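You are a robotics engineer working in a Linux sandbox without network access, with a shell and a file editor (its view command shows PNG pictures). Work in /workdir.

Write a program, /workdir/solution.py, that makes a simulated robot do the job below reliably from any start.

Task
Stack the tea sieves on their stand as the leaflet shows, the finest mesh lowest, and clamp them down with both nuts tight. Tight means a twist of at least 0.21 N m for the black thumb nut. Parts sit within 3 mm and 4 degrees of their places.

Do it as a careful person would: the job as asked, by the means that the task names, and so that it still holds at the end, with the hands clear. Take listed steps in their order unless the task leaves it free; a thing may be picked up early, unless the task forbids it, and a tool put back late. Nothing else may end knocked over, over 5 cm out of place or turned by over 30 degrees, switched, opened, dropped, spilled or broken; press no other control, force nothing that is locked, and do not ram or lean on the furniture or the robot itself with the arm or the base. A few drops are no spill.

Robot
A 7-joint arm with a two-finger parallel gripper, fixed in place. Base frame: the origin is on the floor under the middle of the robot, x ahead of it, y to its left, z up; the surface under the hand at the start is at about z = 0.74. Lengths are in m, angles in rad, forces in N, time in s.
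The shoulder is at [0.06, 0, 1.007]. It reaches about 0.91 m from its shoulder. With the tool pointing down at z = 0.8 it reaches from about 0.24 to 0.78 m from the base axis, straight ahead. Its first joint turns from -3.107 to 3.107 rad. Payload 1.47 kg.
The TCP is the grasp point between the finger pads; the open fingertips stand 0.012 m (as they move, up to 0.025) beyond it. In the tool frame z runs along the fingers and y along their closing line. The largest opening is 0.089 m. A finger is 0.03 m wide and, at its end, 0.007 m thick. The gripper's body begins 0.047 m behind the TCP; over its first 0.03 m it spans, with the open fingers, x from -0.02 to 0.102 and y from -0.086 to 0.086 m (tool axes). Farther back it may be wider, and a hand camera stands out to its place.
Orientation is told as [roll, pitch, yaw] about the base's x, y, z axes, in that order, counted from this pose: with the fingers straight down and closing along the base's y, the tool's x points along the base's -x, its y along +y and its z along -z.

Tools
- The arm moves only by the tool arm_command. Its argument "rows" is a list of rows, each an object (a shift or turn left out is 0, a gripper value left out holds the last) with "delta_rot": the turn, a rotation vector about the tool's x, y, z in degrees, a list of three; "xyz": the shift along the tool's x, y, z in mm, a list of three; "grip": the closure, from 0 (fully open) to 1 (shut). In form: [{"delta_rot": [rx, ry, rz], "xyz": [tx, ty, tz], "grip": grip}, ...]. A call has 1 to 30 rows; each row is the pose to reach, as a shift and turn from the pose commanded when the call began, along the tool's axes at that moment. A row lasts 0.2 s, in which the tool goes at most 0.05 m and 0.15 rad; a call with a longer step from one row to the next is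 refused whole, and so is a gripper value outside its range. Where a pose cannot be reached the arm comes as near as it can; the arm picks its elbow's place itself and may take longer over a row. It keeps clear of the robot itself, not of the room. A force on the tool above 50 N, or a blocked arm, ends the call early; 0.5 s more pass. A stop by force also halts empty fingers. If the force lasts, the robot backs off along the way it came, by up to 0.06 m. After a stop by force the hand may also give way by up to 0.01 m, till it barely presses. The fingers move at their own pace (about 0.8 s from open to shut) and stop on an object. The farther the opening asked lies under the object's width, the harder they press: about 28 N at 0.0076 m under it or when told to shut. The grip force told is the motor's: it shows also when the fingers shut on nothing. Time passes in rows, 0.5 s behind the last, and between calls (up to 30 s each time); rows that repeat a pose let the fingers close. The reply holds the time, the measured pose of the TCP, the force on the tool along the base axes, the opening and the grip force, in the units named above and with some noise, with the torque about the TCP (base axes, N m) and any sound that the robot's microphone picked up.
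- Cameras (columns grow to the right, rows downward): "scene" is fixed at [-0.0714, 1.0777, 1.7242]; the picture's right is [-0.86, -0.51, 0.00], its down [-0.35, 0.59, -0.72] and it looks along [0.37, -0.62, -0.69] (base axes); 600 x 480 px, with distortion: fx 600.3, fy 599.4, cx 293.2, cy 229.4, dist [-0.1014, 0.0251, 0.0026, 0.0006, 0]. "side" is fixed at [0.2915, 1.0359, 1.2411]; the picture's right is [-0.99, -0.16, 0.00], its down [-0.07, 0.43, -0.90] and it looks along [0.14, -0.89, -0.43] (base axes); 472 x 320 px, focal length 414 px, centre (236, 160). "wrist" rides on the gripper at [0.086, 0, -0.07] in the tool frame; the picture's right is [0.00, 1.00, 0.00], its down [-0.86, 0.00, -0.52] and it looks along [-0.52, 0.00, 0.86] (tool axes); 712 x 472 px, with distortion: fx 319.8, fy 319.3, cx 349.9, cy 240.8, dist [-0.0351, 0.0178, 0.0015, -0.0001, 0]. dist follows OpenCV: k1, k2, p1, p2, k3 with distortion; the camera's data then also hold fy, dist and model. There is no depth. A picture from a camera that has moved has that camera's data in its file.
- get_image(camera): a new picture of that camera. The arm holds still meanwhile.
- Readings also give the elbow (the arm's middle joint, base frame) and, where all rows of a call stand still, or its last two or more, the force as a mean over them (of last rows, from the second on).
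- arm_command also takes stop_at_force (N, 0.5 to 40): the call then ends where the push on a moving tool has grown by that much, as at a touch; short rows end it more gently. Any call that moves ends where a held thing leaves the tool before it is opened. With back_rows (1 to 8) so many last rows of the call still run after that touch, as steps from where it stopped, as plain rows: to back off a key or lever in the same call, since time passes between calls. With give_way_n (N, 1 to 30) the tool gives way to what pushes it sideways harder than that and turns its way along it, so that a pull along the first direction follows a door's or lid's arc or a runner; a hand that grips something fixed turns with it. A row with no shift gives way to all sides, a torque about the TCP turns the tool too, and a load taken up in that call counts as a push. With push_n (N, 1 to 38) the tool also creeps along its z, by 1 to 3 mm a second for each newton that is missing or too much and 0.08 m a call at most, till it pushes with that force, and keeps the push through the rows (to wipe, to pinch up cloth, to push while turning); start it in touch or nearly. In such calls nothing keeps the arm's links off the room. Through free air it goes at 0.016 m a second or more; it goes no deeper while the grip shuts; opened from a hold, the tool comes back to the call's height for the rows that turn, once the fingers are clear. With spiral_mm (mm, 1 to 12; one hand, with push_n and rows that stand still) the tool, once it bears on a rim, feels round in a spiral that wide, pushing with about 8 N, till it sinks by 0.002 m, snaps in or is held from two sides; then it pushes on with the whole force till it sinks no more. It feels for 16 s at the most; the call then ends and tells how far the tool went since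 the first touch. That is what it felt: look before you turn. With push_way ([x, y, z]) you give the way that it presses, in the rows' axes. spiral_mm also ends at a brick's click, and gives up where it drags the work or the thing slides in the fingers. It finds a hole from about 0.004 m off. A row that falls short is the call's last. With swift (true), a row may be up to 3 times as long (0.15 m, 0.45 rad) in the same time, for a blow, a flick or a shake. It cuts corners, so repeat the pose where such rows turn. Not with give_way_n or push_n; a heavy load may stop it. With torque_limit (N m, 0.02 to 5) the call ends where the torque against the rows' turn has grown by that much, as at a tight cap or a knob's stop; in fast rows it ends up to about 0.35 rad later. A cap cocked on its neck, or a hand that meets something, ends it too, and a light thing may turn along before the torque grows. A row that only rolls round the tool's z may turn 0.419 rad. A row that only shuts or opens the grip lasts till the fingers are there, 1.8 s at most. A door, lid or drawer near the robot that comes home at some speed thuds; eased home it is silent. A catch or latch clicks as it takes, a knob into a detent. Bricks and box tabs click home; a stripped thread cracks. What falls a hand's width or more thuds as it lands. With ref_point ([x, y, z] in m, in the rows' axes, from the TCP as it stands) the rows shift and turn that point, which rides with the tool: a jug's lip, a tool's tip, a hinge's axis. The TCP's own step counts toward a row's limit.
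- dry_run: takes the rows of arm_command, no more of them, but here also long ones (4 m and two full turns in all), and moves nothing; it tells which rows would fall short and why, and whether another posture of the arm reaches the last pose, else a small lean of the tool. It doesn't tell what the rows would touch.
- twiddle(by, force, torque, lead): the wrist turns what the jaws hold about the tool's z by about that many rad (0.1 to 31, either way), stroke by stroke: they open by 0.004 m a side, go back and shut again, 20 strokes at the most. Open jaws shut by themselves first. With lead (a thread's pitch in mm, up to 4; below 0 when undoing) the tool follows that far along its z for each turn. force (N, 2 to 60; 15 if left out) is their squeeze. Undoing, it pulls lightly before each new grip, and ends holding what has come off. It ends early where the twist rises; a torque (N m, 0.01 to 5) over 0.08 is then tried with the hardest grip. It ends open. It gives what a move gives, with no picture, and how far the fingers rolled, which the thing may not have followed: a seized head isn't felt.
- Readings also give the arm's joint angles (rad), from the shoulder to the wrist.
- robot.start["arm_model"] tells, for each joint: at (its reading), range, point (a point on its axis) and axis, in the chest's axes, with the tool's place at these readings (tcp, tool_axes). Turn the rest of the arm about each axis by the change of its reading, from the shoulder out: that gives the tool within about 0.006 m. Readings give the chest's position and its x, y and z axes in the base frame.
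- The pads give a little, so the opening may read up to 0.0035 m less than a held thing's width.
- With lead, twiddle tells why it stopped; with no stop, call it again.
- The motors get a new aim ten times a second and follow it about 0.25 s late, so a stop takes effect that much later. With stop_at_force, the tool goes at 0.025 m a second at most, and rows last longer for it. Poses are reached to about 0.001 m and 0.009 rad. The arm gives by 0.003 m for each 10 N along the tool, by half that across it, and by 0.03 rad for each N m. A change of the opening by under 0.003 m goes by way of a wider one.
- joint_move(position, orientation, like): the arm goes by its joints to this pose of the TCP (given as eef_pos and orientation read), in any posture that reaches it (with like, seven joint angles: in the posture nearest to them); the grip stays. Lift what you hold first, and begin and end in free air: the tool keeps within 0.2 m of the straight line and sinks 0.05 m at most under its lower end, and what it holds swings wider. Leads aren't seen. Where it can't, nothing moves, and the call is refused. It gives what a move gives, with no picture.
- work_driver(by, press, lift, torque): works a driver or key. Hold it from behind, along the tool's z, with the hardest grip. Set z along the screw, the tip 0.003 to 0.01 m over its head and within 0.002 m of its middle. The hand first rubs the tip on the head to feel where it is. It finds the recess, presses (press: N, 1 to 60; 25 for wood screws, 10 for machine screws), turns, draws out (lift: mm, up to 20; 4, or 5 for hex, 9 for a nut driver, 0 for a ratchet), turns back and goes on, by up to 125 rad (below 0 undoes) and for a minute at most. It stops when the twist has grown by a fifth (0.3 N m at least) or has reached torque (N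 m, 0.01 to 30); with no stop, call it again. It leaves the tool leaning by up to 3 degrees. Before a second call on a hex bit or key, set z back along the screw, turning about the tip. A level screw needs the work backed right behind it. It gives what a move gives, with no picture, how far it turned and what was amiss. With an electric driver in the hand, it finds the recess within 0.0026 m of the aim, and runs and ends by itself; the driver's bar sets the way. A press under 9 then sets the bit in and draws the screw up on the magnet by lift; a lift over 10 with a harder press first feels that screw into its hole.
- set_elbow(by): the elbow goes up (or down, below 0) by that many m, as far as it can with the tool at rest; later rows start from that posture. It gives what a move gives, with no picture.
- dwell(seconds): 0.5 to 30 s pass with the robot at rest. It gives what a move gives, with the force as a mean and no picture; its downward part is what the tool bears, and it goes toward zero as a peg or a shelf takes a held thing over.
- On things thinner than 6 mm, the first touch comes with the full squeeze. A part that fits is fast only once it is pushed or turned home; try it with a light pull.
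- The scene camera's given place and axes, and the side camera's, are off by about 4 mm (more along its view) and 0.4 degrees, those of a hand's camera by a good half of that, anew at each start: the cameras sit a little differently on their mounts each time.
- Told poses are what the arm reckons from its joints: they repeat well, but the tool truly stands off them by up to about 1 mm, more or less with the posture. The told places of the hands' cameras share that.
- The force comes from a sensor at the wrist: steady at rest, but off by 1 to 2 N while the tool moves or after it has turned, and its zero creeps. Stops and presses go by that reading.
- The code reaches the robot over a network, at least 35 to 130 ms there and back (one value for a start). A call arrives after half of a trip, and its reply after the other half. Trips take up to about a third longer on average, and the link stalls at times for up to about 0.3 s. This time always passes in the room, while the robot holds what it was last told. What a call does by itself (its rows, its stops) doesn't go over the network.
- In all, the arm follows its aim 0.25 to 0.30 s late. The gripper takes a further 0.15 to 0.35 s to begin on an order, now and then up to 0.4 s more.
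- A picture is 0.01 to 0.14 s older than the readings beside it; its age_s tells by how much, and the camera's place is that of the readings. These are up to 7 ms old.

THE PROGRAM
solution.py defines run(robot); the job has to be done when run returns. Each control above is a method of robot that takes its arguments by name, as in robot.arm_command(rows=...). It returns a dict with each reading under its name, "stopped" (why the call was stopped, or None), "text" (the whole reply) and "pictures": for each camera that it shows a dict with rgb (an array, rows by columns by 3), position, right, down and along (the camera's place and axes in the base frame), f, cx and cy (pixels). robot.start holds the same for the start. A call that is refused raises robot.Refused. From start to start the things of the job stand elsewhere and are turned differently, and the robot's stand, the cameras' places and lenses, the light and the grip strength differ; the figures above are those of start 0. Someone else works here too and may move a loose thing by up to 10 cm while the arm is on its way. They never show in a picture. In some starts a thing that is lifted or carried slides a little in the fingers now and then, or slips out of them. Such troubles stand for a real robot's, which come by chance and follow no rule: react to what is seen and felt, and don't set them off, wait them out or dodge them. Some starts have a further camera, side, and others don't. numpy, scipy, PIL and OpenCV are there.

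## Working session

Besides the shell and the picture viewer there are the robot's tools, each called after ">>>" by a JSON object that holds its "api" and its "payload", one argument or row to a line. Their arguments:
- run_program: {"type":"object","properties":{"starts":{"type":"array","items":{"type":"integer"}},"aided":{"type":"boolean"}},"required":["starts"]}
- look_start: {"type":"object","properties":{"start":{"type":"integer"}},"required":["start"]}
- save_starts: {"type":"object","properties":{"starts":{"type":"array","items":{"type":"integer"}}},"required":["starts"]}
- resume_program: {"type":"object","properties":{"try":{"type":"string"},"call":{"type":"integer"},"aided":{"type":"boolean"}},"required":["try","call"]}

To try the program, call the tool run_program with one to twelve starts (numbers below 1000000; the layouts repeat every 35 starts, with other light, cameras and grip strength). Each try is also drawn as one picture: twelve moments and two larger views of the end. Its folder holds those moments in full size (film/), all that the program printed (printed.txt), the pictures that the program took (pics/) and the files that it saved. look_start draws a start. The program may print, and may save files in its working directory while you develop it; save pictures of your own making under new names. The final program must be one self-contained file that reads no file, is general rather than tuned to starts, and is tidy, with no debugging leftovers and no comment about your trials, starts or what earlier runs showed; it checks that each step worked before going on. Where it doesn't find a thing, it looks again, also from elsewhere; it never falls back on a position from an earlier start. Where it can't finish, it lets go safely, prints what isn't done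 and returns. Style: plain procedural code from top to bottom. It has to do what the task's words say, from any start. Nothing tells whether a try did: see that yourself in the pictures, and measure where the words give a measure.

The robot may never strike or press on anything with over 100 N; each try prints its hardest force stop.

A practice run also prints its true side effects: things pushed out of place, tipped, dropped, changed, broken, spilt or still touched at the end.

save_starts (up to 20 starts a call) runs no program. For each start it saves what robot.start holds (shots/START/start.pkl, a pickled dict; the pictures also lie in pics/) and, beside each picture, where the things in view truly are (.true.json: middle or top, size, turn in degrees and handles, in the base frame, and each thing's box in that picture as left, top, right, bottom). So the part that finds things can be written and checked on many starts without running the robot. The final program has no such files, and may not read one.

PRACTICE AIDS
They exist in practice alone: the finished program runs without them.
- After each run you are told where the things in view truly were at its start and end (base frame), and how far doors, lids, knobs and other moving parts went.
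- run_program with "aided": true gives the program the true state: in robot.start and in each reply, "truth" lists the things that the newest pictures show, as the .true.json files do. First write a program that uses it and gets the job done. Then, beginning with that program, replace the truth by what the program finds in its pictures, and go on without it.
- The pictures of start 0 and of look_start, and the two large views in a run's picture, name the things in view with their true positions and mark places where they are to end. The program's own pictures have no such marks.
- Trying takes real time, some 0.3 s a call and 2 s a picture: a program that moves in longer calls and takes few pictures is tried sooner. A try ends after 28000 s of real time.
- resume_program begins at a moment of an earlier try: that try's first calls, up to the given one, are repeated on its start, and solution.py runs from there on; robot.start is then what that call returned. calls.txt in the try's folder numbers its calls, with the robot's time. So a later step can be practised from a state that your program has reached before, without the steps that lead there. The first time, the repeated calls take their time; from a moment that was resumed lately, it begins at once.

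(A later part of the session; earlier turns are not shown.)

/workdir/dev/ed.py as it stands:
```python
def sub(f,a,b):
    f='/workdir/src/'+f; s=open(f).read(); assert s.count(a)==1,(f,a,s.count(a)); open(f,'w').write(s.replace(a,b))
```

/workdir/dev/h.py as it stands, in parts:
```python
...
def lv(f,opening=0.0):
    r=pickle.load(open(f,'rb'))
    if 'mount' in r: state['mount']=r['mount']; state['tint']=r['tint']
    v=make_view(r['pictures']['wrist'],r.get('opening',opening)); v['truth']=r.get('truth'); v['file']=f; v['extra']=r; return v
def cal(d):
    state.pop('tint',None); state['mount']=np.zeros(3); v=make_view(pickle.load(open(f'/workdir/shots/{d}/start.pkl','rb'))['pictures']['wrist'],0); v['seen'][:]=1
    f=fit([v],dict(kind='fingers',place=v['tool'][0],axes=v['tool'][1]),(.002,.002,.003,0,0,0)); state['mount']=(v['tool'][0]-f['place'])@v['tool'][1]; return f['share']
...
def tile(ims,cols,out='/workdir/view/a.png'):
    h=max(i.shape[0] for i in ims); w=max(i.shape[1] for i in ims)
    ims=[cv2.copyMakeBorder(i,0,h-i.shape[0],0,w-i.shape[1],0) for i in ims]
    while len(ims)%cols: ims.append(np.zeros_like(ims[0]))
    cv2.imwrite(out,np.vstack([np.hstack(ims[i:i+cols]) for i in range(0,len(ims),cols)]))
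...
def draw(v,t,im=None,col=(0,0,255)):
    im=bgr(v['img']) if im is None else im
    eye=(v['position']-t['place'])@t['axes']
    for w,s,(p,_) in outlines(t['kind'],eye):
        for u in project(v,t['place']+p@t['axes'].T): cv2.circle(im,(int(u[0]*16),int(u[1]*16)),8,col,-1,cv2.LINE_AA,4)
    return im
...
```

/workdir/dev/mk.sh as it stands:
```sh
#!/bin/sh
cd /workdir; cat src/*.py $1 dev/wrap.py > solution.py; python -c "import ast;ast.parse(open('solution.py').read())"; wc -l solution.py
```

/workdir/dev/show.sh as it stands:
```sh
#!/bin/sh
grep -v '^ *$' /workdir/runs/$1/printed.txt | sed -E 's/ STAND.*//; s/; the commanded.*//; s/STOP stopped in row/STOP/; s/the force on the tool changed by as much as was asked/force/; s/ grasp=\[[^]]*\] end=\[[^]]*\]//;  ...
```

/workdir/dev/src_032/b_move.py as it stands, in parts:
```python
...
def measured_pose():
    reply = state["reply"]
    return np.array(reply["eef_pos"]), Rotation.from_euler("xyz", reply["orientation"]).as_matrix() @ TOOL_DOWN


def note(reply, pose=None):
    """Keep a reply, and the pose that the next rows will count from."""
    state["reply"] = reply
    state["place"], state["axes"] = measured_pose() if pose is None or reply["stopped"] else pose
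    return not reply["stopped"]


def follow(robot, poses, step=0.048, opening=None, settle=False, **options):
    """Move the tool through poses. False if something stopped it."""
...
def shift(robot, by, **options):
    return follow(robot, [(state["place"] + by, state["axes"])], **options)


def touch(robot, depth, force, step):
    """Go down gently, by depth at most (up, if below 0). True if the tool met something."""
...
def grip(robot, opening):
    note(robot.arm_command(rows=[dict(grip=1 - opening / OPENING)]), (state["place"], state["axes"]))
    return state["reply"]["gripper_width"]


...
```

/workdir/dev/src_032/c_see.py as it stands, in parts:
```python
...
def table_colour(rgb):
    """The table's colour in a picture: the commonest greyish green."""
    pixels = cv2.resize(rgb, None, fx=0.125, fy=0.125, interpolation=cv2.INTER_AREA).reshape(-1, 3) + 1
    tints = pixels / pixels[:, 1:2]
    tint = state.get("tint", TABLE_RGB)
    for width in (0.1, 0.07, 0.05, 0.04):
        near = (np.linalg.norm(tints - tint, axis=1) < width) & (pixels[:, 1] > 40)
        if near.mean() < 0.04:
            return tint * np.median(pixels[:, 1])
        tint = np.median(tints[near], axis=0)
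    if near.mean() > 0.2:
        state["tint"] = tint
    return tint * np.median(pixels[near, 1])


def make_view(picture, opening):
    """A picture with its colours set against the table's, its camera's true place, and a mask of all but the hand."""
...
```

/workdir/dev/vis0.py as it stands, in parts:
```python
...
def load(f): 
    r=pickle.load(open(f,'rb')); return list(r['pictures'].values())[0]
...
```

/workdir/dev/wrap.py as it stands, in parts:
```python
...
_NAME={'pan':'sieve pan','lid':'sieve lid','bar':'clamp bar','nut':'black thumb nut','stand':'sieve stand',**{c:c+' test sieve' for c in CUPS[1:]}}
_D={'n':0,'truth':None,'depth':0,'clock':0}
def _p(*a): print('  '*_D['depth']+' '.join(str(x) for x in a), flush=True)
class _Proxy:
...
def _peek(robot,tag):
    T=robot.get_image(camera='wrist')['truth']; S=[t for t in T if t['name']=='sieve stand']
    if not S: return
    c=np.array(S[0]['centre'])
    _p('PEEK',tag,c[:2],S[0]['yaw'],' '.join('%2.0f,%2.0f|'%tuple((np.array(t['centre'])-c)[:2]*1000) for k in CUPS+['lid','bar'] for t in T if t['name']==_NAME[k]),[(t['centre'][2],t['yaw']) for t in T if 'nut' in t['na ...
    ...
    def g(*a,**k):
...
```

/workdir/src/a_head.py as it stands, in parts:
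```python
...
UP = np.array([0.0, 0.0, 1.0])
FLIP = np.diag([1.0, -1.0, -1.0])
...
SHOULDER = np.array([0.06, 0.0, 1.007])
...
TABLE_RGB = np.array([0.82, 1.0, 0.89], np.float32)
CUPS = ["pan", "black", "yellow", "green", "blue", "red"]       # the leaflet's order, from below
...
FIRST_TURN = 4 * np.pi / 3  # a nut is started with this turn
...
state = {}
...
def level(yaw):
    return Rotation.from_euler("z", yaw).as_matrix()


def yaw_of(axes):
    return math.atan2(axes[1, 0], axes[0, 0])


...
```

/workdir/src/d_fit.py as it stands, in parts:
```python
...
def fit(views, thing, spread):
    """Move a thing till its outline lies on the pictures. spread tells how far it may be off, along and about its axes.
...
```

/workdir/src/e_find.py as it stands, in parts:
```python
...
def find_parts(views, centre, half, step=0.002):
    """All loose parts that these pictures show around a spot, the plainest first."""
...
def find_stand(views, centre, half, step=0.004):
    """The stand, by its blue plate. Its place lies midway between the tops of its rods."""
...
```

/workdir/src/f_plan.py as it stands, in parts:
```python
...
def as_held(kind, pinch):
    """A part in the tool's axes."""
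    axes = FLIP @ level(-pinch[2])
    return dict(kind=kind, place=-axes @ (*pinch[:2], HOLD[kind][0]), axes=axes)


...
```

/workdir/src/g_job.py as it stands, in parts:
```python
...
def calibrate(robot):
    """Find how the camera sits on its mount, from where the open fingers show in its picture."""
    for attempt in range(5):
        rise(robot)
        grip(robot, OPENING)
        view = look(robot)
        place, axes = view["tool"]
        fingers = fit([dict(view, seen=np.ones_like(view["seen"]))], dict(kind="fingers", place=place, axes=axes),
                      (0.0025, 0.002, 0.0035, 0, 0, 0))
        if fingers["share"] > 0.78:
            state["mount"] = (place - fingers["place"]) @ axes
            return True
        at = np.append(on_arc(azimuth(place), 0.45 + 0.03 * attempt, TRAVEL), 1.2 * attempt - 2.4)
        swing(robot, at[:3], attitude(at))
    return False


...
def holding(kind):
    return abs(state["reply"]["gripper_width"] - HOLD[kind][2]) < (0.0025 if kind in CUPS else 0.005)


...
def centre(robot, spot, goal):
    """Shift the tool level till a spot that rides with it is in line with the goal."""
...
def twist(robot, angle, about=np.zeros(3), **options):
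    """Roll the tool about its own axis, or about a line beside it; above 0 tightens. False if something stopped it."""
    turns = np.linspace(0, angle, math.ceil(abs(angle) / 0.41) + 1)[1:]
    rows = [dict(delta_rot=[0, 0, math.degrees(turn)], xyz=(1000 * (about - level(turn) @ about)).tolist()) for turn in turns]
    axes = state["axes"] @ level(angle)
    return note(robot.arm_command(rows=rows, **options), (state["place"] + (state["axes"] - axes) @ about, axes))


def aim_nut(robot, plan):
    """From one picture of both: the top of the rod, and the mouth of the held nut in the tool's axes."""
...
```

View /workdir/view/a.png

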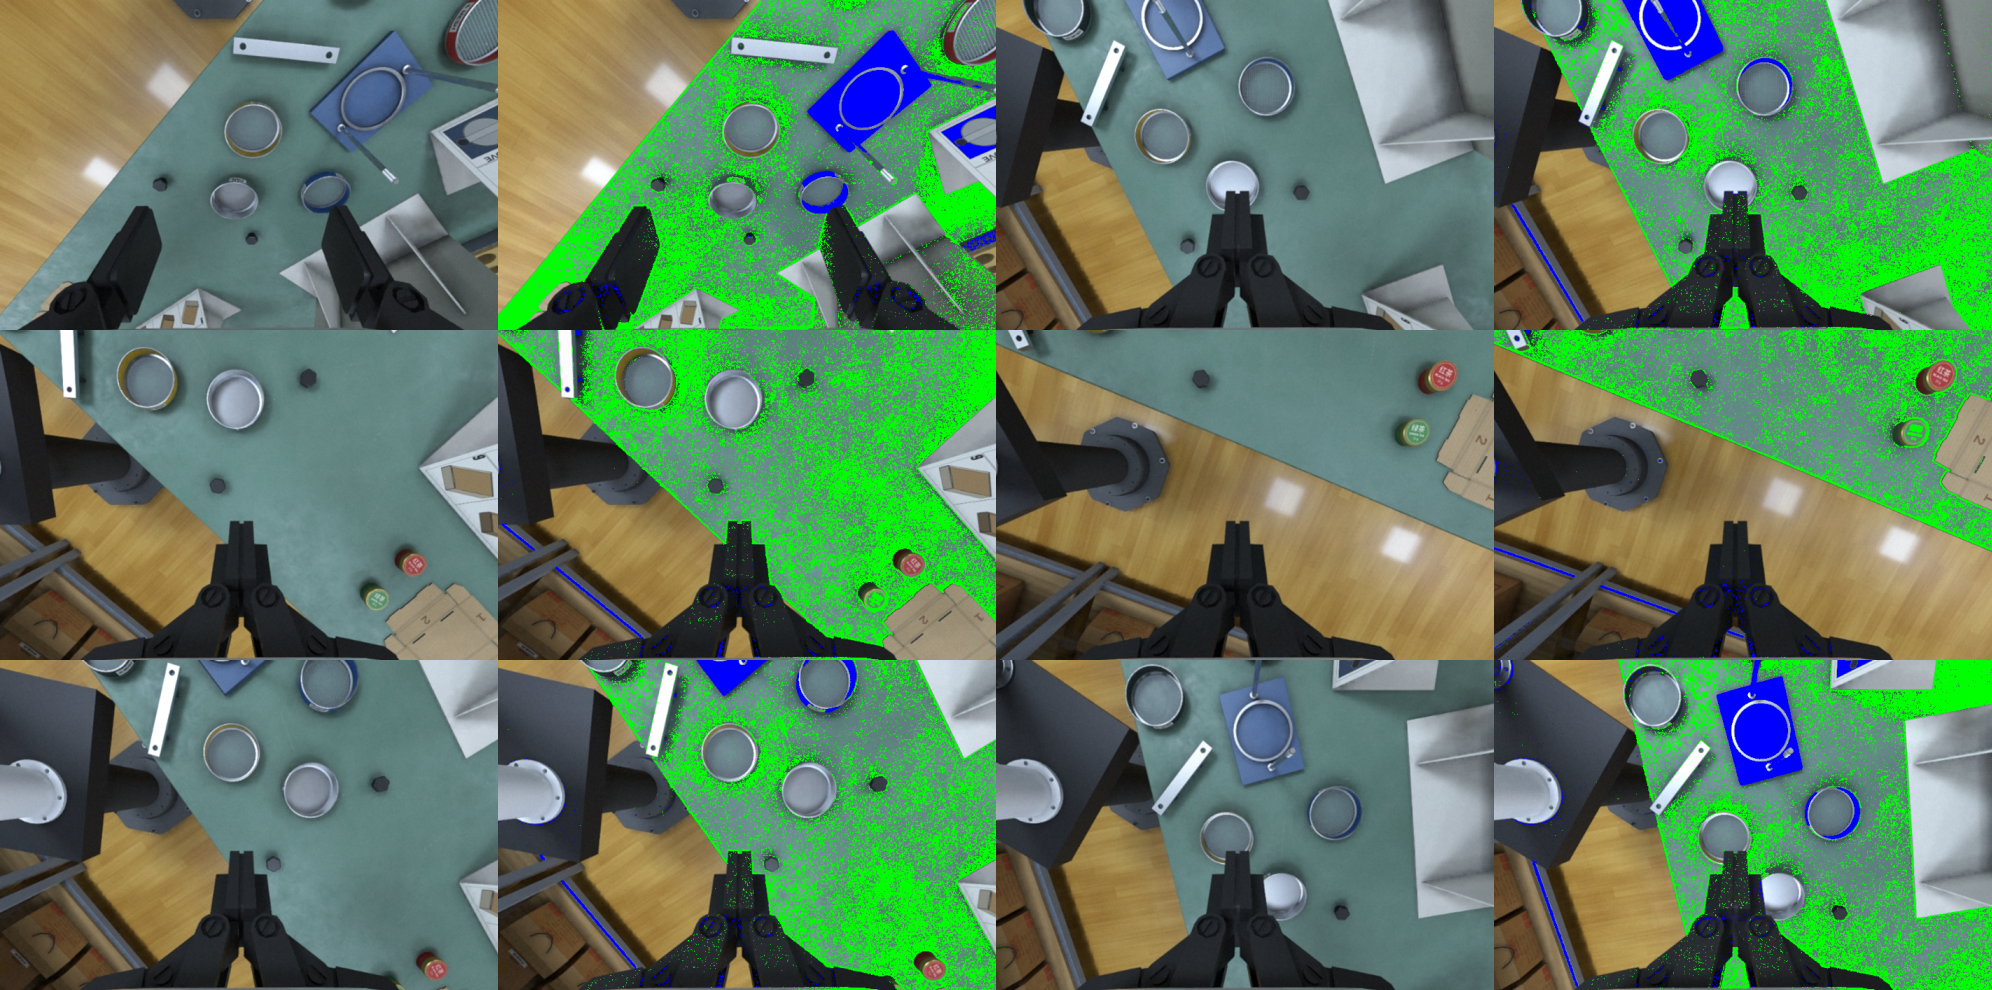

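>>> {"api": "save_starts", "payload": {
  "starts": [100,101,102,103,104,105,106,107,108,109,110,111,112,113,114,115,116,117,118,119]
}}

```text
shots/100: start.pkl, pics/000_scene.true.json, pics/000_wrist.true.json, pics/000_side.true.json
shots/101: start.pkl, pics/000_scene.true.json, pics/000_wrist.true.json, pics/000_side.true.json
shots/102: start.pkl, pics/000_scene.true.json, pics/000_wrist.true.json, pics/000_side.true.json
shots/103: start.pkl, pics/000_scene.true.json, pics/000_wrist.true.json, pics/000_side.true.json
shots/104: start.pkl, pics/000_scene.true.json, pics/000_wrist.true.json, pics/000_side.true.json
shots/105: start.pkl, pics/000_scene.true.json, pics/000_wrist.true.json, pics/000_side.true.json
shots/106: start.pkl, pics/000_scene.true.json, pics/000_wrist.true.json, pics/000_side.true.json
shots/107: start.pkl, pics/000_scene.true.json, pics/000_wrist.true.json, pics/000_side.true.json
shots/108: start.pkl, pics/000_scene.true.json, pics/000_wrist.true.json, pics/000_side.true.json
shots/109: start.pkl, pics/000_scene.true.json, pics/000_wrist.true.json, pics/000_side.true.json
shots/110: start.pkl, pics/000_scene.true.json, pics/000_wrist.true.json, pics/000_side.true.json
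shots/111: start.pkl, pics/000_scene.true.json, pics/000_wrist.true.json, pics/000_side.true.json
shots/112: start.pkl, pics/000_scene.true.json, pics/000_wrist.true.json, pics/000_side.true.json
shots/113: start.pkl, pics/000_scene.true.json, pics/000_wrist.true.json, pics/000_side.true.json
shots/114: start.pkl, pics/000_scene.true.json, pics/000_wrist.true.json, pics/000_side.true.json
shots/115: start.pkl, pics/000_scene.true.json, pics/000_wrist.true.json, pics/000_side.true.json
shots/116: start.pkl, pics/000_scene.true.json, pics/000_wrist.true.json, pics/000_side.true.json
shots/117: start.pkl, pics/000_scene.true.json, pics/000_wrist.true.json, pics/000_side.true.json
shots/118: start.pkl, pics/000_scene.true.json, pics/000_wrist.true.json, pics/000_side.true.json
shots/119: start.pkl, pics/000_scene.true.json, pics/000_wrist.true.json, pics/000_side.true.json
```

>>> {"api": "save_starts", "payload": {
  "starts": [120,121,122,123,124,125,126,127,128,129,130,131,132,133,134,135,136,137,138,139]
}}

```text
shots/120: start.pkl, pics/000_scene.true.json, pics/000_wrist.true.json, pics/000_side.true.json
shots/121: start.pkl, pics/000_scene.true.json, pics/000_wrist.true.json, pics/000_side.true.json
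shots/122: start.pkl, pics/000_scene.true.json, pics/000_wrist.true.json, pics/000_side.true.json
shots/123: start.pkl, pics/000_scene.true.json, pics/000_wrist.true.json, pics/000_side.true.json
shots/124: start.pkl, pics/000_scene.true.json, pics/000_wrist.true.json, pics/000_side.true.json
shots/125: start.pkl, pics/000_scene.true.json, pics/000_wrist.true.json, pics/000_side.true.json
shots/126: start.pkl, pics/000_scene.true.json, pics/000_wrist.true.json, pics/000_side.true.json
shots/127: start.pkl, pics/000_scene.true.json, pics/000_wrist.true.json, pics/000_side.true.json
shots/128: start.pkl, pics/000_scene.true.json, pics/000_wrist.true.json, pics/000_side.true.json
shots/129: start.pkl, pics/000_scene.true.json, pics/000_wrist.true.json, pics/000_side.true.json
shots/130: start.pkl, pics/000_scene.true.json, pics/000_wrist.true.json, pics/000_side.true.json
shots/131: start.pkl, pics/000_scene.true.json, pics/000_wrist.true.json, pics/000_side.true.json
shots/132: start.pkl, pics/000_scene.true.json, pics/000_wrist.true.json, pics/000_side.true.json
shots/133: start.pkl, pics/000_scene.true.json, pics/000_wrist.true.json, pics/000_side.true.json
shots/134: start.pkl, pics/000_scene.true.json, pics/000_wrist.true.json, pics/000_side.true.json
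shots/135: start.pkl, pics/000_scene.true.json, pics/000_wrist.true.json, pics/000_side.true.json
shots/136: start.pkl, pics/000_scene.true.json, pics/000_wrist.true.json, pics/000_side.true.json
shots/137: start.pkl, pics/000_scene.true.json, pics/000_wrist.true.json, pics/000_side.true.json
shots/138: start.pkl, pics/000_scene.true.json, pics/000_wrist.true.json, pics/000_side.true.json
shots/139: start.pkl, pics/000_scene.true.json, pics/000_wrist.true.json, pics/000_side.true.json
```

>>> {"api": "save_starts", "payload": {
  "starts": [140,141,142,143,144,145,146,147,148,149,150,151,152,153,154,155,156,157,158,39]
}}

```text
shots/140: start.pkl, pics/000_scene.true.json, pics/000_wrist.true.json, pics/000_side.true.json
shots/141: start.pkl, pics/000_scene.true.json, pics/000_wrist.true.json, pics/000_side.true.json
shots/142: start.pkl, pics/000_scene.true.json, pics/000_wrist.true.json, pics/000_side.true.json
shots/143: start.pkl, pics/000_scene.true.json, pics/000_wrist.true.json, pics/000_side.true.json
shots/144: start.pkl, pics/000_scene.true.json, pics/000_wrist.true.json, pics/000_side.true.json
shots/145: start.pkl, pics/000_scene.true.json, pics/000_wrist.true.json, pics/000_side.true.json
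shots/146: start.pkl, pics/000_scene.true.json, pics/000_wrist.true.json, pics/000_side.true.json
shots/147: start.pkl, pics/000_scene.true.json, pics/000_wrist.true.json, pics/000_side.true.json
shots/148: start.pkl, pics/000_scene.true.json, pics/000_wrist.true.json, pics/000_side.true.json
shots/149: start.pkl, pics/000_scene.true.json, pics/000_wrist.true.json, pics/000_side.true.json
shots/150: start.pkl, pics/000_scene.true.json, pics/000_wrist.true.json, pics/000_side.true.json
shots/151: start.pkl, pics/000_scene.true.json, pics/000_wrist.true.json, pics/000_side.true.json
shots/152: start.pkl, pics/000_scene.true.json, pics/000_wrist.true.json, pics/000_side.true.json
shots/153: start.pkl, pics/000_scene.true.json, pics/000_wrist.true.json, pics/000_side.true.json
shots/154: start.pkl, pics/000_scene.true.json, pics/000_wrist.true.json, pics/000_side.true.json
shots/155: start.pkl, pics/000_scene.true.json, pics/000_wrist.true.json, pics/000_side.true.json
shots/156: start.pkl, pics/000_scene.true.json, pics/000_wrist.true.json, pics/000_side.true.json
shots/157: start.pkl, pics/000_scene.true.json, pics/000_wrist.true.json, pics/000_side.true.json
shots/158: start.pkl, pics/000_scene.true.json, pics/000_wrist.true.json, pics/000_side.true.json
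shots/39: start.pkl, pics/000_scene.true.json, pics/000_wrist.true.json, pics/000_side.true.json
```

```bash
cd /workdir/dev; cat > t57.py <<'E'
from h import *
S=sorted(int(d) for d in os.listdir('../shots'))
rows=[];ims=[]
for s in S:
    p=pickle.load(open(f'../shots/{s}/start.pkl','rb'))['pictures']['wrist']; rgb=p['rgb'].astype(np.float32)
    px=cv2.resize(rgb,None,fx=0.125,fy=0.125,interpolation=cv2.INTER_AREA).reshape(-1,3)+1
    t=px/px[:,1:2]
    ok=(t[:,0]*t[:,2]<0.85)&(t[:,0]<1.0)&(px[:,1]>50)
    T=t[ok]; dens=(np.linalg.norm(T[:,None]-T[None,::3],axis=-1)<0.03).sum(1); c=T[dens.argmax()]
    for k in range(3): near=np.linalg.norm(t-c,axis=1)<0.04; c=np.median(t[near],0)
    state.pop('tint',None); o=table_colour(rgb); o=o/o[1]
    sh=cal(s)
    rows.append([s,c[0],c[2],near.mean(),np.median(px[near,1]),o[0],o[2],sh,*state['mount']*1000])
    if np.linalg.norm(c-o)>0.02 or sh<0.8 or np.linalg.norm(c-TABLE_RGB)>0.1: print(np.round(rows[-1],2))
rows=np.array(rows); print(len(rows)); print(np.percentile(rows,[0,5,50,95,100],axis=0).round(2)); print(rows[:,-3:].mean(0),rows[:,-3:].std(0))
np.save('tints.npy',rows)
im=np.full((600,600,3),255,np.uint8)
for r in rows: cv2.putText(im,str(int(r[0])),(int((r[1]-0.65)*1600),int((r[2]-0.72)*1600)),0,0.35,(0,0,0))
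cv2.imwrite('../view/a.png',im)
E
python t57.py
```

```text
[  3.     0.84   0.84   0.32 121.53   0.84   0.84   0.79   3.07   1.14  -0.82]
[ 39.     0.75   0.98   0.36 129.62   0.82   0.89   0.92   1.92   1.86  -3.72]
[101.     0.72   0.99   0.32 152.11   0.82   0.89   0.99   2.04  -1.49   0.71]
[115.     0.9    0.81   0.28 128.67   0.82   0.89   0.89  -1.59   1.75   6.2 ]
[134.     0.75   0.98   0.37 161.06   0.82   0.89   1.    -0.08   1.47  -2.51]
[136.     0.72   1.02   0.34 166.05   0.82   0.89   1.    -0.23  -0.5   -1.04]
[154.     0.78   0.91   0.4  125.86   0.78   0.91   0.48  -4.36  -4.07  -3.5 ]
95
[[  0.     0.72   0.81   0.21 101.67   0.74   0.83   0.48  -5.22  -4.07  -6.61]
 [  4.7    0.75   0.84   0.25 112.67   0.76   0.85   0.89  -2.92  -2.31  -3.74]
 [111.     0.8    0.9    0.33 132.92   0.8    0.89   0.99   0.22   0.13  -0.77]
 [153.3    0.84   0.94   0.48 157.87   0.84   0.93   1.     2.82   2.43   3.75]
 [158.     0.9    1.02   0.57 184.38   0.88   0.94   1.     4.73   2.85   6.62]]
[ 0.0597  0.1149 -0.3235] [1.8136 1.409  2.4961]
```

```bash
cd /workdir/dev; python - <<'E'
from ed import sub
sub('c_see.py','''    """The table's colour in a picture: the commonest greyish green."""''','''    """The table's colour in a picture: the commonest greyish green, however warm or cold the light is."""''')
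sub('c_see.py','''    tint = state.get("tint", TABLE_RGB)
''','''    greenish = (np.abs(tints.prod(1) - TABLE_RGB.prod()) < 0.1) & (np.abs(tints - TABLE_RGB).max(1) < 0.25) & (pixels[:, 1] > 60)
    tint = state.get("tint", np.median(tints[greenish], axis=0) if greenish.mean() > 0.04 else TABLE_RGB)
''')
E
python t57.py; python - <<'E'
from h import *
ims=[]
for d in (154,3):
    cal(d); state['mount']=np.zeros(3); v=make_view(pickle.load(open(f'/workdir/shots/{d}/start.pkl','rb'))['pictures']['wrist'],0); v['seen'][:]=1
    for sp in((.002,.002,.003,0,0,0),(0.0025, 0.002, 0.0035, 0, 0, 0),(0.003,0.003,0.004,0,0,0)):
        f=fit([v],dict(kind='fingers',place=v['tool'][0],axes=v['tool'][1]),sp); g=fit([v],f,sp); print(d,(v['tool'][0]-f['place'])@v['tool'][1]*1000,f['share'],(v['tool'][0]-g['place'])@v['tool'][1]*1000,g['share'])
    ims.append(draw(v,g))
tile(ims,2)
E
```

```text
[  3.     0.84   0.84   0.32 121.53   0.84   0.84   0.79   3.07   1.14  -0.82]
[ 39.     0.75   0.98   0.36 129.62   0.75   0.98   0.91   1.91   1.86  -3.73]
[101.     0.72   0.99   0.32 152.11   0.72   0.99   0.99   2.04  -1.49   0.71]
[115.     0.9    0.81   0.28 128.67   0.9    0.81   0.89  -1.59   1.75   6.2 ]
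[134.     0.75   0.98   0.37 161.06   0.76   0.98   1.    -0.08   1.47  -2.51]
[136.     0.72   1.02   0.34 166.05   0.72   1.02   1.    -0.24  -0.5   -1.04]
[154.     0.78   0.91   0.4  125.86   0.78   0.91   0.48  -4.36  -4.07  -3.5 ]
95
[[  0.     0.72   0.81   0.21 101.67   0.72   0.81   0.48  -5.22  -4.07  -6.61]
 [  4.7    0.75   0.84   0.25 112.67   0.75   0.84   0.89  -2.92  -2.31  -3.74]
 [111.     0.8    0.9    0.33 132.92   0.8    0.9    0.99   0.22   0.13  -0.77]
 [153.3    0.84   0.94   0.48 157.87   0.84   0.94   1.     2.82   2.43   3.75]
 [158.     0.9    1.02   0.57 184.38   0.9    1.02   1.     4.73   2.85   6.62]]
[ 0.0596  0.1149 -0.3236] [1.8136 1.409  2.4961]
154 [-4.3593 -4.067  -3.4972] 0.475 [ -3.7693  -4.2504 -11.0839] 0.35
154 [-4.6757 -4.2166  6.4348] 0.875 [-4.7005 -4.2268  6.4642] 0.875
154 [-4.6832 -4.2217  6.4427] 0.875 [-4.7005 -4.2269  6.4646] 0.875
3 [ 3.0675  1.1375 -0.8197] 0.7875 [ 3.0627  1.1453 -1.2534] 0.8125
3 [ 3.0843  1.1344 -0.7553] 0.825 [ 3.1039  1.1429 -0.7826] 0.825
3 [ 3.0824  1.1423 -0.8348] 0.7875 [ 3.0966  1.1474 -0.8547] 0.7875
```

View /workdir/view/a.png

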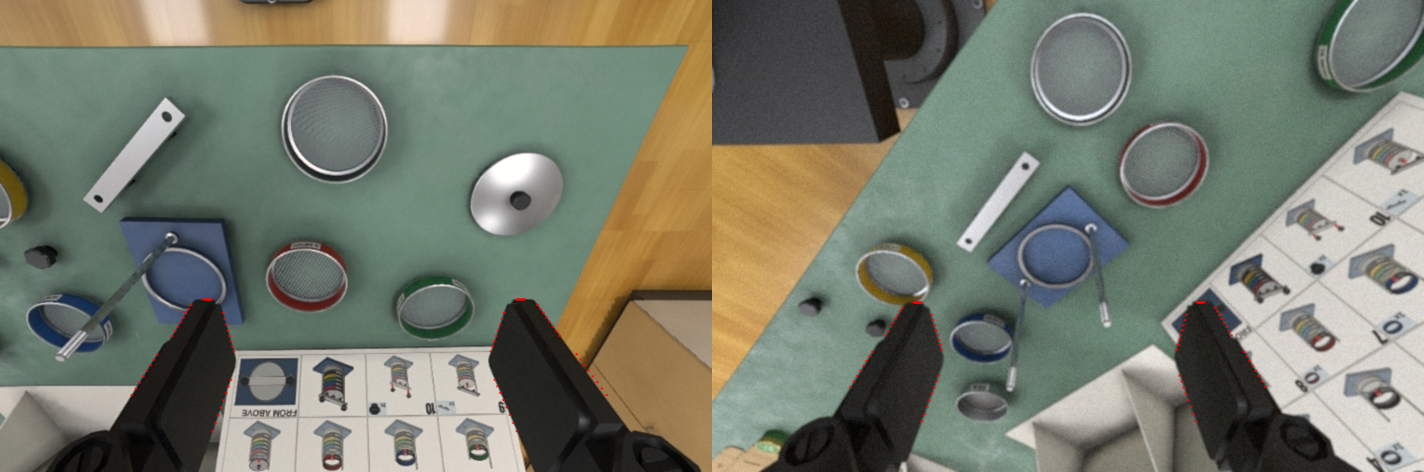

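```bash
cd /workdir/dev; python - <<'E'
from ed import sub
sub('g_job.py','''                      (0.0025, 0.002, 0.0035, 0, 0, 0))''','''                      np.array([0.0025, 0.002, 0.0035, 0, 0, 0]) * (1 + 0.25 * attempt))''')
s=open('h.py').read()
s=s.replace("state['tint']=r['tint']\n","state['tint']=r['tint']\n    if 'tint' in r and (r['tint']==TABLE_RGB).all(): state.pop('tint')\n").replace("(.002,.002,.003,0,0,0)","(.0025,.002,.0035,0,0,0)")
open('h.py','w').write(s)
E
python t50.py 040
cat > exp12.py <<'E'
_PEEK=()
def run(robot):
    import pickle
    V=open('/workdir/dev/variants.txt').read().split('\n'); open('/workdir/dev/variants.txt','w').write('\n'.join(V[1:]))
    state.clear(); note(robot.start)
    r=pickle.load(open('/workdir/runs/040_start37/v237.pkl','rb'))
    state.update(mount=r['mount'],tint=r['tint'],stand=r['stand'], parts=[], done=CUPS+['lid','bar'], nuts={}, stack=0.16)
    _D['truth']=[1]; _p('VARIANT',V[0])
    mouth=np.array([-0.0008,-0.0001,0.0297]); top=np.array([0.4792,0.3893,0.933])
    def peek(t): _peek(robot,t)
    def rest():
        twist(robot, FIRST_TURN, mouth, push_n=5); peek('twist')
        last=measured_pose(); state["place"] = np.array([*state["place"][:2], last[0][2]])
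        touch(robot, -0.006, 5, 0.001); grip(robot,0.044); peek('open')
    peek('begin')
    exec(V[0],globals(),locals())
E
cat > variants.txt <<'E'
[(shift(robot,-UP*0.001,settle=True),peek('step')) for robot,peek in [(robot,peek)]*7]; rest()
shift(robot,-UP*0.002,settle=True); peek('low'); grip(robot,0.029); peek('loose'); grip(robot,0.0); peek('regrip'); touch(robot,0.006,4,0.0012); peek('touch'); rest()
grip(robot,0.0245); peek('light'); touch(robot,0.009,4,0.0012); peek('touch'); rest()
E
./mk.sh dev/exp12.py
```

```text
040_start35 stand 0.85 ['blue d3.7 s0.81 t5', 'red d1.0 s0.60 t0']
040_start36 stand 0.94 ['yellow d2.5 s0.64 t0', 'WRONG nut->nut aslant on its side']
040_start37 stand 0.78 []
1476 solution.pyTraceback (most recent call last):
  File "/workdir/dev/t50.py", line 28, in <module>
    print(d[8:],'stand %.2f'%s['share'],report(find_parts(V,s['place'],0.6),T))
                             ~^^^^^^^^^
TypeError: 'NoneType' object is not subscriptable
```

>>> {"api": "resume_program", "payload": {
  "try": "runs/040_start37",
  "call": 242,
  "aided": true
}}

```text
start 37: the program ran to its end; ended at 404 s after 20 calls; force stops 0; side effects: none; picture: runs/044_start37/film.png
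truly, at the start (base frame, m): sieve stand middle [0.527, 0.343, 0.836], turned -45.0 degrees; sieve pan middle [0.78, 0.13, 0.754], turned -25.0 degrees; black test sieve middle [0.293, 0.357, 0.754], turned -134.0 degrees; yellow test sieve middle [0.582, 0.169, 0.754], turned 43.0 degrees; green test sieve middle [0.307, 0.628, 0.754], turned -151.0 degrees; blue test sieve middle [0.712, 0.307, 0.754], turned 129.0 degrees; red test sieve middle [0.421, 0.515, 0.754], turned 125.0 degrees; sieve lid middle [0.16, 0.534, 0.752], turned 2.0 degrees; clamp bar middle [0.407, 0.265, 0.754], turned 174.0 degrees; black thumb nut middle [0.67, 0.061, 0.75], turned -49.0 degrees; black thumb nut middle [0.622, 0.014, 0.75], turned 43.0 degrees
truly, at the end (base frame, m): sieve stand middle [0.527, 0.343, 0.836], turned -45.0 degrees; sieve pan middle [0.526, 0.343, 0.77], turned 6.0 degrees; black test sieve middle [0.526, 0.343, 0.792], turned -163.0 degrees; yellow test sieve middle [0.526, 0.343, 0.814], turned 72.0 degrees; green test sieve middle [0.526, 0.343, 0.836], turned 149.0 degrees; blue test sieve middle [0.525, 0.343, 0.858], turned 113.0 degrees; red test sieve middle [0.525, 0.344, 0.88], turned 126.0 degrees; sieve lid middle [0.526, 0.344, 0.9], turned -58.0 degrees; clamp bar middle [0.526, 0.344, 0.911], turned 135.0 degrees; black thumb nut middle [0.573, 0.297, 0.936], turned 71.0 degrees; black thumb nut middle [0.48, 0.39, 0.941], turned -165.0 degrees; sieve leaflet middle [0.58, 0.715, 0.873], turned -47.0 degrees
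```

>>> {"api": "resume_program", "payload": {
  "try": "runs/040_start37",
  "call": 242,
  "aided": true
}}

```text
start 37: the program ran to its end; ended at 402 s after 14 calls; force stops 0; side effects: none; picture: runs/045_start37/film.png
truly, at the start (base frame, m): sieve stand middle [0.527, 0.343, 0.836], turned -45.0 degrees; sieve pan middle [0.78, 0.13, 0.754], turned -25.0 degrees; black test sieve middle [0.293, 0.357, 0.754], turned -134.0 degrees; yellow test sieve middle [0.582, 0.169, 0.754], turned 43.0 degrees; green test sieve middle [0.307, 0.628, 0.754], turned -151.0 degrees; blue test sieve middle [0.712, 0.307, 0.754], turned 129.0 degrees; red test sieve middle [0.421, 0.515, 0.754], turned 125.0 degrees; sieve lid middle [0.16, 0.534, 0.752], turned 2.0 degrees; clamp bar middle [0.407, 0.265, 0.754], turned 174.0 degrees; black thumb nut middle [0.67, 0.061, 0.75], turned -49.0 degrees; black thumb nut middle [0.622, 0.014, 0.75], turned 43.0 degrees
truly, at the end (base frame, m): sieve stand middle [0.527, 0.343, 0.836], turned -45.0 degrees; sieve pan middle [0.526, 0.343, 0.77], turned 5.0 degrees; black test sieve middle [0.526, 0.342, 0.792], turned -163.0 degrees; yellow test sieve middle [0.527, 0.343, 0.814], turned 72.0 degrees; green test sieve middle [0.526, 0.343, 0.836], turned 149.0 degrees; blue test sieve middle [0.525, 0.343, 0.858], turned 113.0 degrees; red test sieve middle [0.525, 0.344, 0.88], turned 126.0 degrees; sieve lid middle [0.526, 0.344, 0.9], turned -58.0 degrees; clamp bar middle [0.526, 0.344, 0.911], turned 135.0 degrees; black thumb nut middle [0.573, 0.296, 0.936], turned 71.0 degrees; black thumb nut middle [0.48, 0.39, 0.941], turned -165.0 degrees; sieve leaflet middle [0.58, 0.715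, 0.873], turned -47.0 degrees
```

>>> {"api": "resume_program", "payload": {
  "try": "runs/040_start37",
  "call": 242,
  "aided": true
}}

```text
start 37: the program ran to its end; ended at 400 s after 10 calls; force stops 0; side effects: none; picture: runs/046_start37/film.png
truly, at the start (base frame, m): sieve stand middle [0.527, 0.343, 0.836], turned -45.0 degrees; sieve pan middle [0.78, 0.13, 0.754], turned -25.0 degrees; black test sieve middle [0.293, 0.357, 0.754], turned -134.0 degrees; yellow test sieve middle [0.582, 0.169, 0.754], turned 43.0 degrees; green test sieve middle [0.307, 0.628, 0.754], turned -151.0 degrees; blue test sieve middle [0.712, 0.307, 0.754], turned 129.0 degrees; red test sieve middle [0.421, 0.515, 0.754], turned 125.0 degrees; sieve lid middle [0.16, 0.534, 0.752], turned 2.0 degrees; clamp bar middle [0.407, 0.265, 0.754], turned 174.0 degrees; black thumb nut middle [0.67, 0.061, 0.75], turned -49.0 degrees; black thumb nut middle [0.622, 0.014, 0.75], turned 43.0 degrees
truly, at the end (base frame, m): sieve stand middle [0.527, 0.343, 0.836], turned -45.0 degrees; sieve pan middle [0.526, 0.343, 0.77], turned 6.0 degrees; black test sieve middle [0.526, 0.343, 0.792], turned -163.0 degrees; yellow test sieve middle [0.527, 0.343, 0.814], turned 72.0 degrees; green test sieve middle [0.526, 0.343, 0.836], turned 149.0 degrees; blue test sieve middle [0.525, 0.343, 0.858], turned 113.0 degrees; red test sieve middle [0.525, 0.344, 0.88], turned 126.0 degrees; sieve lid middle [0.526, 0.344, 0.9], turned -58.0 degrees; clamp bar middle [0.527, 0.344, 0.911], turned 135.0 degrees; black thumb nut middle [0.573, 0.297, 0.936], turned 71.0 degrees; black thumb nut middle [0.48, 0.39, 0.941], turned -165.0 degrees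; sieve leaflet middle [0.58, 0.715, 0.873], turned -47.0 degrees
```

```bash
cd /workdir; for r in 041 042 043; do dev/show.sh ${r}_start37 | grep -v image; done
```

```text
grep: /workdir/runs/041_start37/printed.txt: No such file or directory
grep: /workdir/runs/042_start37/printed.txt: No such file or directory
grep: /workdir/runs/043_start37/printed.txt: No such file or directory
```

```bash
cd /workdir; for r in 044 045 046; do dev/show.sh ${r}_start37 | grep -v image | sed -E 's/\[\(0.936, 71.0\), //'; done; cd dev; python - <<'E'
from h import *
fs=[f'../runs/040_start39/v{n:03d}.pkl' for n in (5,7,9,11,13,15,17,19,21)]
V=[lv(f) for f in fs]; print(state['tint'])
s=find_stand(V,SHOULDER+(0.1,0,0),0.8); print(s); state['stand']=s
for t in find_parts(V,s['place'],0.6): print(t['kind'],t['place'],round(t['share'],2))
E
dev=1; grep -n -E "image|survey" ../runs/040_start39/printed.txt | head -16 | cut -c1-80
```

```text
VARIANT [(shift(robot,-UP*0.001,settle=True),peek('step')) for robot,peek in [(robot,peek)]*7]; rest()
PEEK begin [0.527 0.343] -45.0 -1, 0| -1,-1|  0, 0| -1, 0| -2, 0| -2, 1| -1, 1| -1, 1| (0.947, 74.0)]
#2 t=391.1 arm_c 2  pos=[0.479  0.3894 0.9652] w=0.0268 g=21 F=[ 0.1  0.2 -0.2] Mz=0.000 j7=-1.499  
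PEEK step [0.527 0.343] -45.0 -1, 0| -1,-1|  0, 0| -1, 0| -2, 0| -2, 1| -1, 1| -1, 1| (0.946, 74.0)]
#4 t=392.2 arm_c 2  pos=[0.4788 0.3895 0.9638] w=0.0268 g=20 F=[ 0.1  0.  -0.1] Mz=-0.020 j7=-1.499  
PEEK step [0.527 0.343] -45.0 -1, 0| -1,-1|  0, 0| -1, 0| -2, 0| -2, 1| -1, 1| -1, 1| (0.945, 74.0)]
#6 t=393.3 arm_c 2  pos=[0.4788 0.3897 0.9629] w=0.0268 g=21 F=[ 0.4 -0.2 -0.3] Mz=-0.010 j7=-1.497  
PEEK step [0.527 0.343] -45.0 -1, 0| -1,-1|  0, 0| -1, 0| -2, 0| -2, 1| -1, 1| -1, 1| (0.944, 74.0)]
#8 t=394.4 arm_c 2  pos=[0.4794 0.3895 0.962 ] w=0.0268 g=20 F=[ 2.5  1.1 -0.5] Mz=-0.010 j7=-1.497  
PEEK step [0.527 0.343] -45.0 -1, 0| -1, 0|  0, 0| -1, 0| -2, 0| -2, 1| -1, 1| -1, 1| (0.943, 74.0)]
#10 t=395.5 arm_c 2  pos=[0.4794 0.3895 0.9615] w=0.0268 g=21 F=[2.9 0.8 0.4] Mz=-0.010 j7=-1.497  
PEEK step [0.527 0.343] -45.0 -1, 0| -1, 0|  0, 0| -1, 0| -2, 0| -2, 1| -1, 1| -1, 1| (0.943, 74.0)]
#12 t=396.6 arm_c 2  pos=[0.4795 0.3898 0.9608] w=0.0268 g=21 F=[ 3.8  1.2 -0.2] Mz=0.000 j7=-1.497  
PEEK step [0.527 0.343] -45.0 -1, 0| -1, 0| -1, 0| -1, 0| -2, 0| -2, 1| -1, 1| -1, 1| (0.942, 74.0)]
#14 t=397.7 arm_c 2  pos=[0.4795 0.3898 0.9608] w=0.0268 g=21 F=[2.4 0.1 2.8] Mz=-0.010 j7=-1.497  
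PEEK step [0.527 0.343] -45.0 -1, 0| -1, 0| -1, 0| -1, 0| -2, 0| -2, 1| -1, 1| -1, 1| (0.942, 74.0)]
#16 t=400.8 arm_c 11 {'push_n': 5} pos=[0.4796 0.3898 0.9599] w=0.0268 g=21 F=[2.5 1.5 5.1] Mz=0.020 j7=2.56  
PEEK twist [0.527 0.343] -45.0 -1, 0| -1, 0| -1, 0| -1, 0| -2, 0| -2, 1| -1, 1| -1, 1| (0.941, -165.0)]
#18 t=402.7 arm_c 7 {'stop_at_force': 5} pos=[0.4796 0.3898 0.9599] w=0.0268 g=21 F=[ 3.5  1.5 -0.2] Mz=0.020 j7=2.562 STOP 7: force
#19 t=403.9 arm_c 1  pos=[0.4787 0.3886 0.9602] w=0.0439 g=0 F=[ 0.3 -0.1 -0.2] Mz=0.000 j7=2.562  
PEEK open [0.527 0.343] -45.0 -1, 0| -1, 0| -1, 0| -1, 0| -2, 0| -2, 1| -1, 1| -1, 1| (0.941, -165.0)]
END clock 403.9
VARIANT shift(robot,-UP*0.002,settle=True); peek('low'); grip(robot,0.029); peek('loose'); grip(robot,0.0); peek('regrip'); touch(robot,0.006,4,0.0012); peek('touch'); rest()
PEEK begin [0.527 0.343] -45.0 -1, 0| -1,-1|  0, 0| -1, 0| -2, 0| -2, 1| -1, 1| -1, 1| (0.947, 74.0)]
#2 t=391.2 arm_c 2  pos=[0.4788 0.3894 0.9639] w=0.0268 g=21 F=[0.1 0.3 0.1] Mz=0.000 j7=-1.499  
PEEK low [0.527 0.343] -45.0 -1, 0| -1,-1|  0, 0| -1, 0| -2, 0| -2, 1| -1, 1| -1, 1| (0.945, 74.0)]
#4 t=392.6 arm_c 1  pos=[0.4787 0.3895 0.964 ] w=0.0291 g=0 F=[0.2 0.1 0.2] Mz=-0.010 j7=-1.499  
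PEEK loose [0.527 0.343] -45.0 -1, 0| -1,-1|  0, 0| -1, 0| -2, 0| -2, 1| -1, 1| -1, 1| (0.942, 74.0)]
#6 t=393.9 arm_c 1  pos=[0.4792 0.39   0.9643] w=0.0268 g=21 F=[2.7 1.5 0. ] Mz=-0.010 j7=-1.497  
PEEK regrip [0.527 0.343] -45.0 -1, 0| -1,-1|  0, 0| -1, 0| -2, 0| -2, 1| -1, 1| -1, 1| (0.942, 74.0)]
#8 t=395.4 arm_c 6 {'stop_at_force': 4} pos=[0.4792 0.39   0.9642] w=0.0268 g=21 F=[0.9 0.1 0.6] Mz=-0.020 j7=-1.497 STOP 4: force
PEEK touch [0.527 0.343] -45.0 -1, 0| -1,-1|  0, 0| -1, 0| -2, 0| -2, 1| -1, 1| -1, 1| (0.942, 75.0)]
#10 t=398.5 arm_c 11 {'push_n': 5} pos=[0.4794 0.389  0.9631] w=0.0268 g=21 F=[ 0.4 -0.7  5.5] Mz=0.030 j7=2.566  
PEEK twist [0.527 0.343] -45.0 -1, 0| -1,-1|  0, 0| -1, 0| -2, 0| -2, 1| -1, 1| -1, 1| (0.941, -165.0)]
#12 t=400.6 arm_c 7 {'stop_at_force': 5} pos=[0.4794 0.389  0.9631] w=0.0268 g=21 F=[ 3.7  2.  -1.3] Mz=0.010 j7=2.566  
#13 t=402.2 arm_c 1  pos=[0.4794 0.389  0.9631] w=0.0445 g=0 F=[-0.2  0.   0. ] Mz=0.000 j7=2.564  
PEEK open [0.527 0.343] -45.0 -1, 0| -1,-1|  0, 0| -1, 0| -2, 0| -2, 1| -1, 1| -1, 1| (0.941, -165.0)]
END clock 402.2
VARIANT grip(robot,0.0245); peek('light'); touch(robot,0.009,4,0.0012); peek('touch'); rest()
PEEK begin [0.527 0.343] -45.0 -1, 0| -1,-1|  0, 0| -1, 0| -2, 0| -2, 1| -1, 1| -1, 1| (0.947, 74.0)]
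#2 t=391.5 arm_c 1  pos=[0.4787 0.3895 0.9659] w=0.0268 g=7 F=[-0.1  0.3 -0.4] Mz=0.000 j7=-1.499  
PEEK light [0.527 0.343] -45.0 -1, 0| -1,-1|  0, 0| -1, 0| -2, 0| -2, 1| -1, 1| -1, 1| (0.947, 74.0)]
#4 t=393.4 arm_c 8 {'stop_at_force': 4} pos=[0.4793 0.39   0.961 ] w=0.0268 g=7 F=[ 2.6  0.8 -0.5] Mz=0.010 j7=-1.497 STOP 7: force
PEEK touch [0.527 0.343] -45.0 -1, 0| -1, 0|  0, 0| -1, 0| -2, 0| -2, 1| -1, 1|  0, 1| (0.942, 75.0)]
#6 t=396.5 arm_c 11 {'push_n': 5} pos=[0.4795 0.3892 0.959 ] w=0.0268 g=7 F=[1.9 0.1 2.8] Mz=0.030 j7=2.564  
PEEK twist [0.527 0.343] -45.0 -1, 0| -1, 0|  0, 0| -1, 0| -2, 0| -2, 1| -1, 1|  0, 1| (0.941, -165.0)]
#8 t=398.7 arm_c 7 {'stop_at_force': 5} pos=[0.4794 0.3891 0.959 ] w=0.0268 g=6 F=[1.5 0.5 0.3] Mz=0.000 j7=2.562 STOP 7: force
#9 t=400.1 arm_c 1  pos=[0.4785 0.3891 0.9591] w=0.0437 g=0 F=[-0.1 -0.2 -0.1] Mz=0.000 j7=2.564  
PEEK open [0.527 0.343] -45.0 -1, 0| -1, 0|  0, 0| -1, 0| -2, 0| -2, 1| -1, 1|  0, 1| (0.941, -165.0)]
END clock 400.1
[0.7426 1.     0.981 ]
{'kind': 'stand', 'place': array([0.3767, 0.3533, 0.933 ]), 'axes': array([[-0.763 , -0.6465,  0.    ],
       [ 0.6465, -0.763 ,  0.    ],
       [ 0.    ,  0.    ,  1.    ]]), 'share': 0.7403846153846154}
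bar [0.3001 0.1963 0.768 ] 1.0
nut [ 0.5579 -0.0467  0.761 ] 1.0
nut [0.7281 0.1517 0.761 ] 1.0
lid [0.0717 0.5131 0.764 ] 0.97
green [0.1887 0.6187 0.768 ] 0.93
black [0.1815 0.29   0.768 ] 0.89
pan [0.5942 0.1121 0.768 ] 0.86
red [0.2681 0.4958 0.768 ] 0.85
blue [0.58   0.3103 0.768 ] 0.78
yellow [0.4345 0.1504 0.768 ] 0.75
3:  #2 image
5:> survey  0.55 0.396990832021847
8:  #5 image
10:  #7 image
12:  #9 image
13:< survey False None TRUE [[0.38, 0.351, 0.836] yaw=-40.0 tilt=0]
15:> survey  0.42 0.2
17:  #11 image
19:  #13 image
21:  #15 image
23:  #17 image
25:  #19 image
27:  #21 image
28:< survey True <stand [0.3766 0.3535 0.933 ] yaw=139.6 tilt=0.0 sh=0.73> TRUE 
37:    #24 image
39:    #26 image
```

```bash
cd /workdir/dev; cat > exp13.py <<'E'
_PEEK=()
def run(robot):
    import pickle
    V=open('/workdir/dev/variants.txt').read().split('\n'); open('/workdir/dev/variants.txt','w').write('\n'.join(V[1:]))
    state.clear(); note(robot.start)
    r=pickle.load(open('/workdir/runs/040_start37/v237.pkl','rb'))
    state.update(mount=r['mount'],tint=r['tint'],stand=r['stand'], parts=[], done=CUPS+['lid','bar'], nuts={}, stack=0.16)
    _p('VARIANT',V[0]); mode=V[0].split()
    plan=dict(kind='nut',rod=1,heading=yaw_of(state['axes']),held=as_held('nut',(0,0,0)))
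    axes=level(plan['heading'])@FLIP
    def snap():
        T=_D['truth']; return np.array([[*np.array([t for t in T if t['name']==_NAME[k]][0]['centre'][:2])*1000,[t for t in T if t['name']==_NAME[k]][0]['yaw']] for k in ['stand']+CUPS+['lid']])
    hover=state['place']+UP*0.018; last=None; info=''
    for k in range(11):
        follow(robot,[(np.array([*state['place'][:2],hover[2]]),axes),(hover,axes)],step=0.004,settle=True)
        if 'light' in mode and k==0: grip(robot,0.0245)
        top,mouth=aim_nut(robot,plan); now=snap()
        if last is not None: d=now-last; _p('RESULT',info,'stand',d[0],'sieves moved',np.round(np.linalg.norm(d[1:,:2],axis=1),1),'sum %.1f'%np.linalg.norm(d[1:,:2],axis=1).sum())
        last=now
        if k==10 or not holding('nut'): break
        nudge=0.0015*level(plan['heading']+[0,2,1,3,0,2,1,3,0.5,2.5][k]*np.pi/2)[:,0]
        follow(robot, [(top + nudge + UP * 0.0035 - axes @ mouth, axes)], settle=True)
        centre(robot, mouth, top + nudge)
        if 'slow' in mode: shift(robot,-UP*0.0053,step=0.0004,settle=True,stop_at_force=20)
        else: touch(robot, 0.009, 4, 0.0012)
        p,a=measured_pose(); info=f"k={k} mouth-top={np.round((p+a@mouth-top)*1000,1)} F={np.round(state['reply']['ft_force'],1)}"
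E
printf 'base\nlight\nslow\nlight slow\n' > variants.txt; ./mk.sh dev/exp13.py
```

```text
1486 solution.py
```

>>> {"api": "resume_program", "payload": {
  "try": "runs/040_start37",
  "call": 242,
  "aided": true
}}

```text
start 37: the program ran to its end; ended at 467 s after 64 calls; force stops 0; side effects: sieves nut1 is still touched; picture: runs/047_start37/film.png
truly, at the start (base frame, m): sieve stand middle [0.527, 0.343, 0.836], turned -45.0 degrees; sieve pan middle [0.78, 0.13, 0.754], turned -25.0 degrees; black test sieve middle [0.293, 0.357, 0.754], turned -134.0 degrees; yellow test sieve middle [0.582, 0.169, 0.754], turned 43.0 degrees; green test sieve middle [0.307, 0.628, 0.754], turned -151.0 degrees; blue test sieve middle [0.712, 0.307, 0.754], turned 129.0 degrees; red test sieve middle [0.421, 0.515, 0.754], turned 125.0 degrees; sieve lid middle [0.16, 0.534, 0.752], turned 2.0 degrees; clamp bar middle [0.407, 0.265, 0.754], turned 174.0 degrees; black thumb nut middle [0.67, 0.061, 0.75], turned -49.0 degrees; black thumb nut middle [0.622, 0.014, 0.75], turned 43.0 degrees
truly, at the end (base frame, m): sieve stand middle [0.526, 0.344, 0.836], turned -45.0 degrees; sieve pan middle [0.527, 0.343, 0.77], turned 9.0 degrees; black test sieve middle [0.526, 0.344, 0.792], turned -162.0 degrees; yellow test sieve middle [0.526, 0.344, 0.814], turned 72.0 degrees; green test sieve middle [0.527, 0.344, 0.836], turned 148.0 degrees; blue test sieve middle [0.527, 0.344, 0.858], turned 112.0 degrees; red test sieve middle [0.527, 0.343, 0.88], turned 126.0 degrees; sieve lid middle [0.527, 0.343, 0.9], turned -59.0 degrees; clamp bar middle [0.526, 0.344, 0.911], turned 135.0 degrees; black thumb nut middle [0.573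, 0.297, 0.936], turned 71.0 degrees; black thumb nut middle [0.481, 0.39, 0.965], turned 74.0 degrees; sieve leaflet middle [0.58, 0.715, 0.873], turned -47.0 degrees
```

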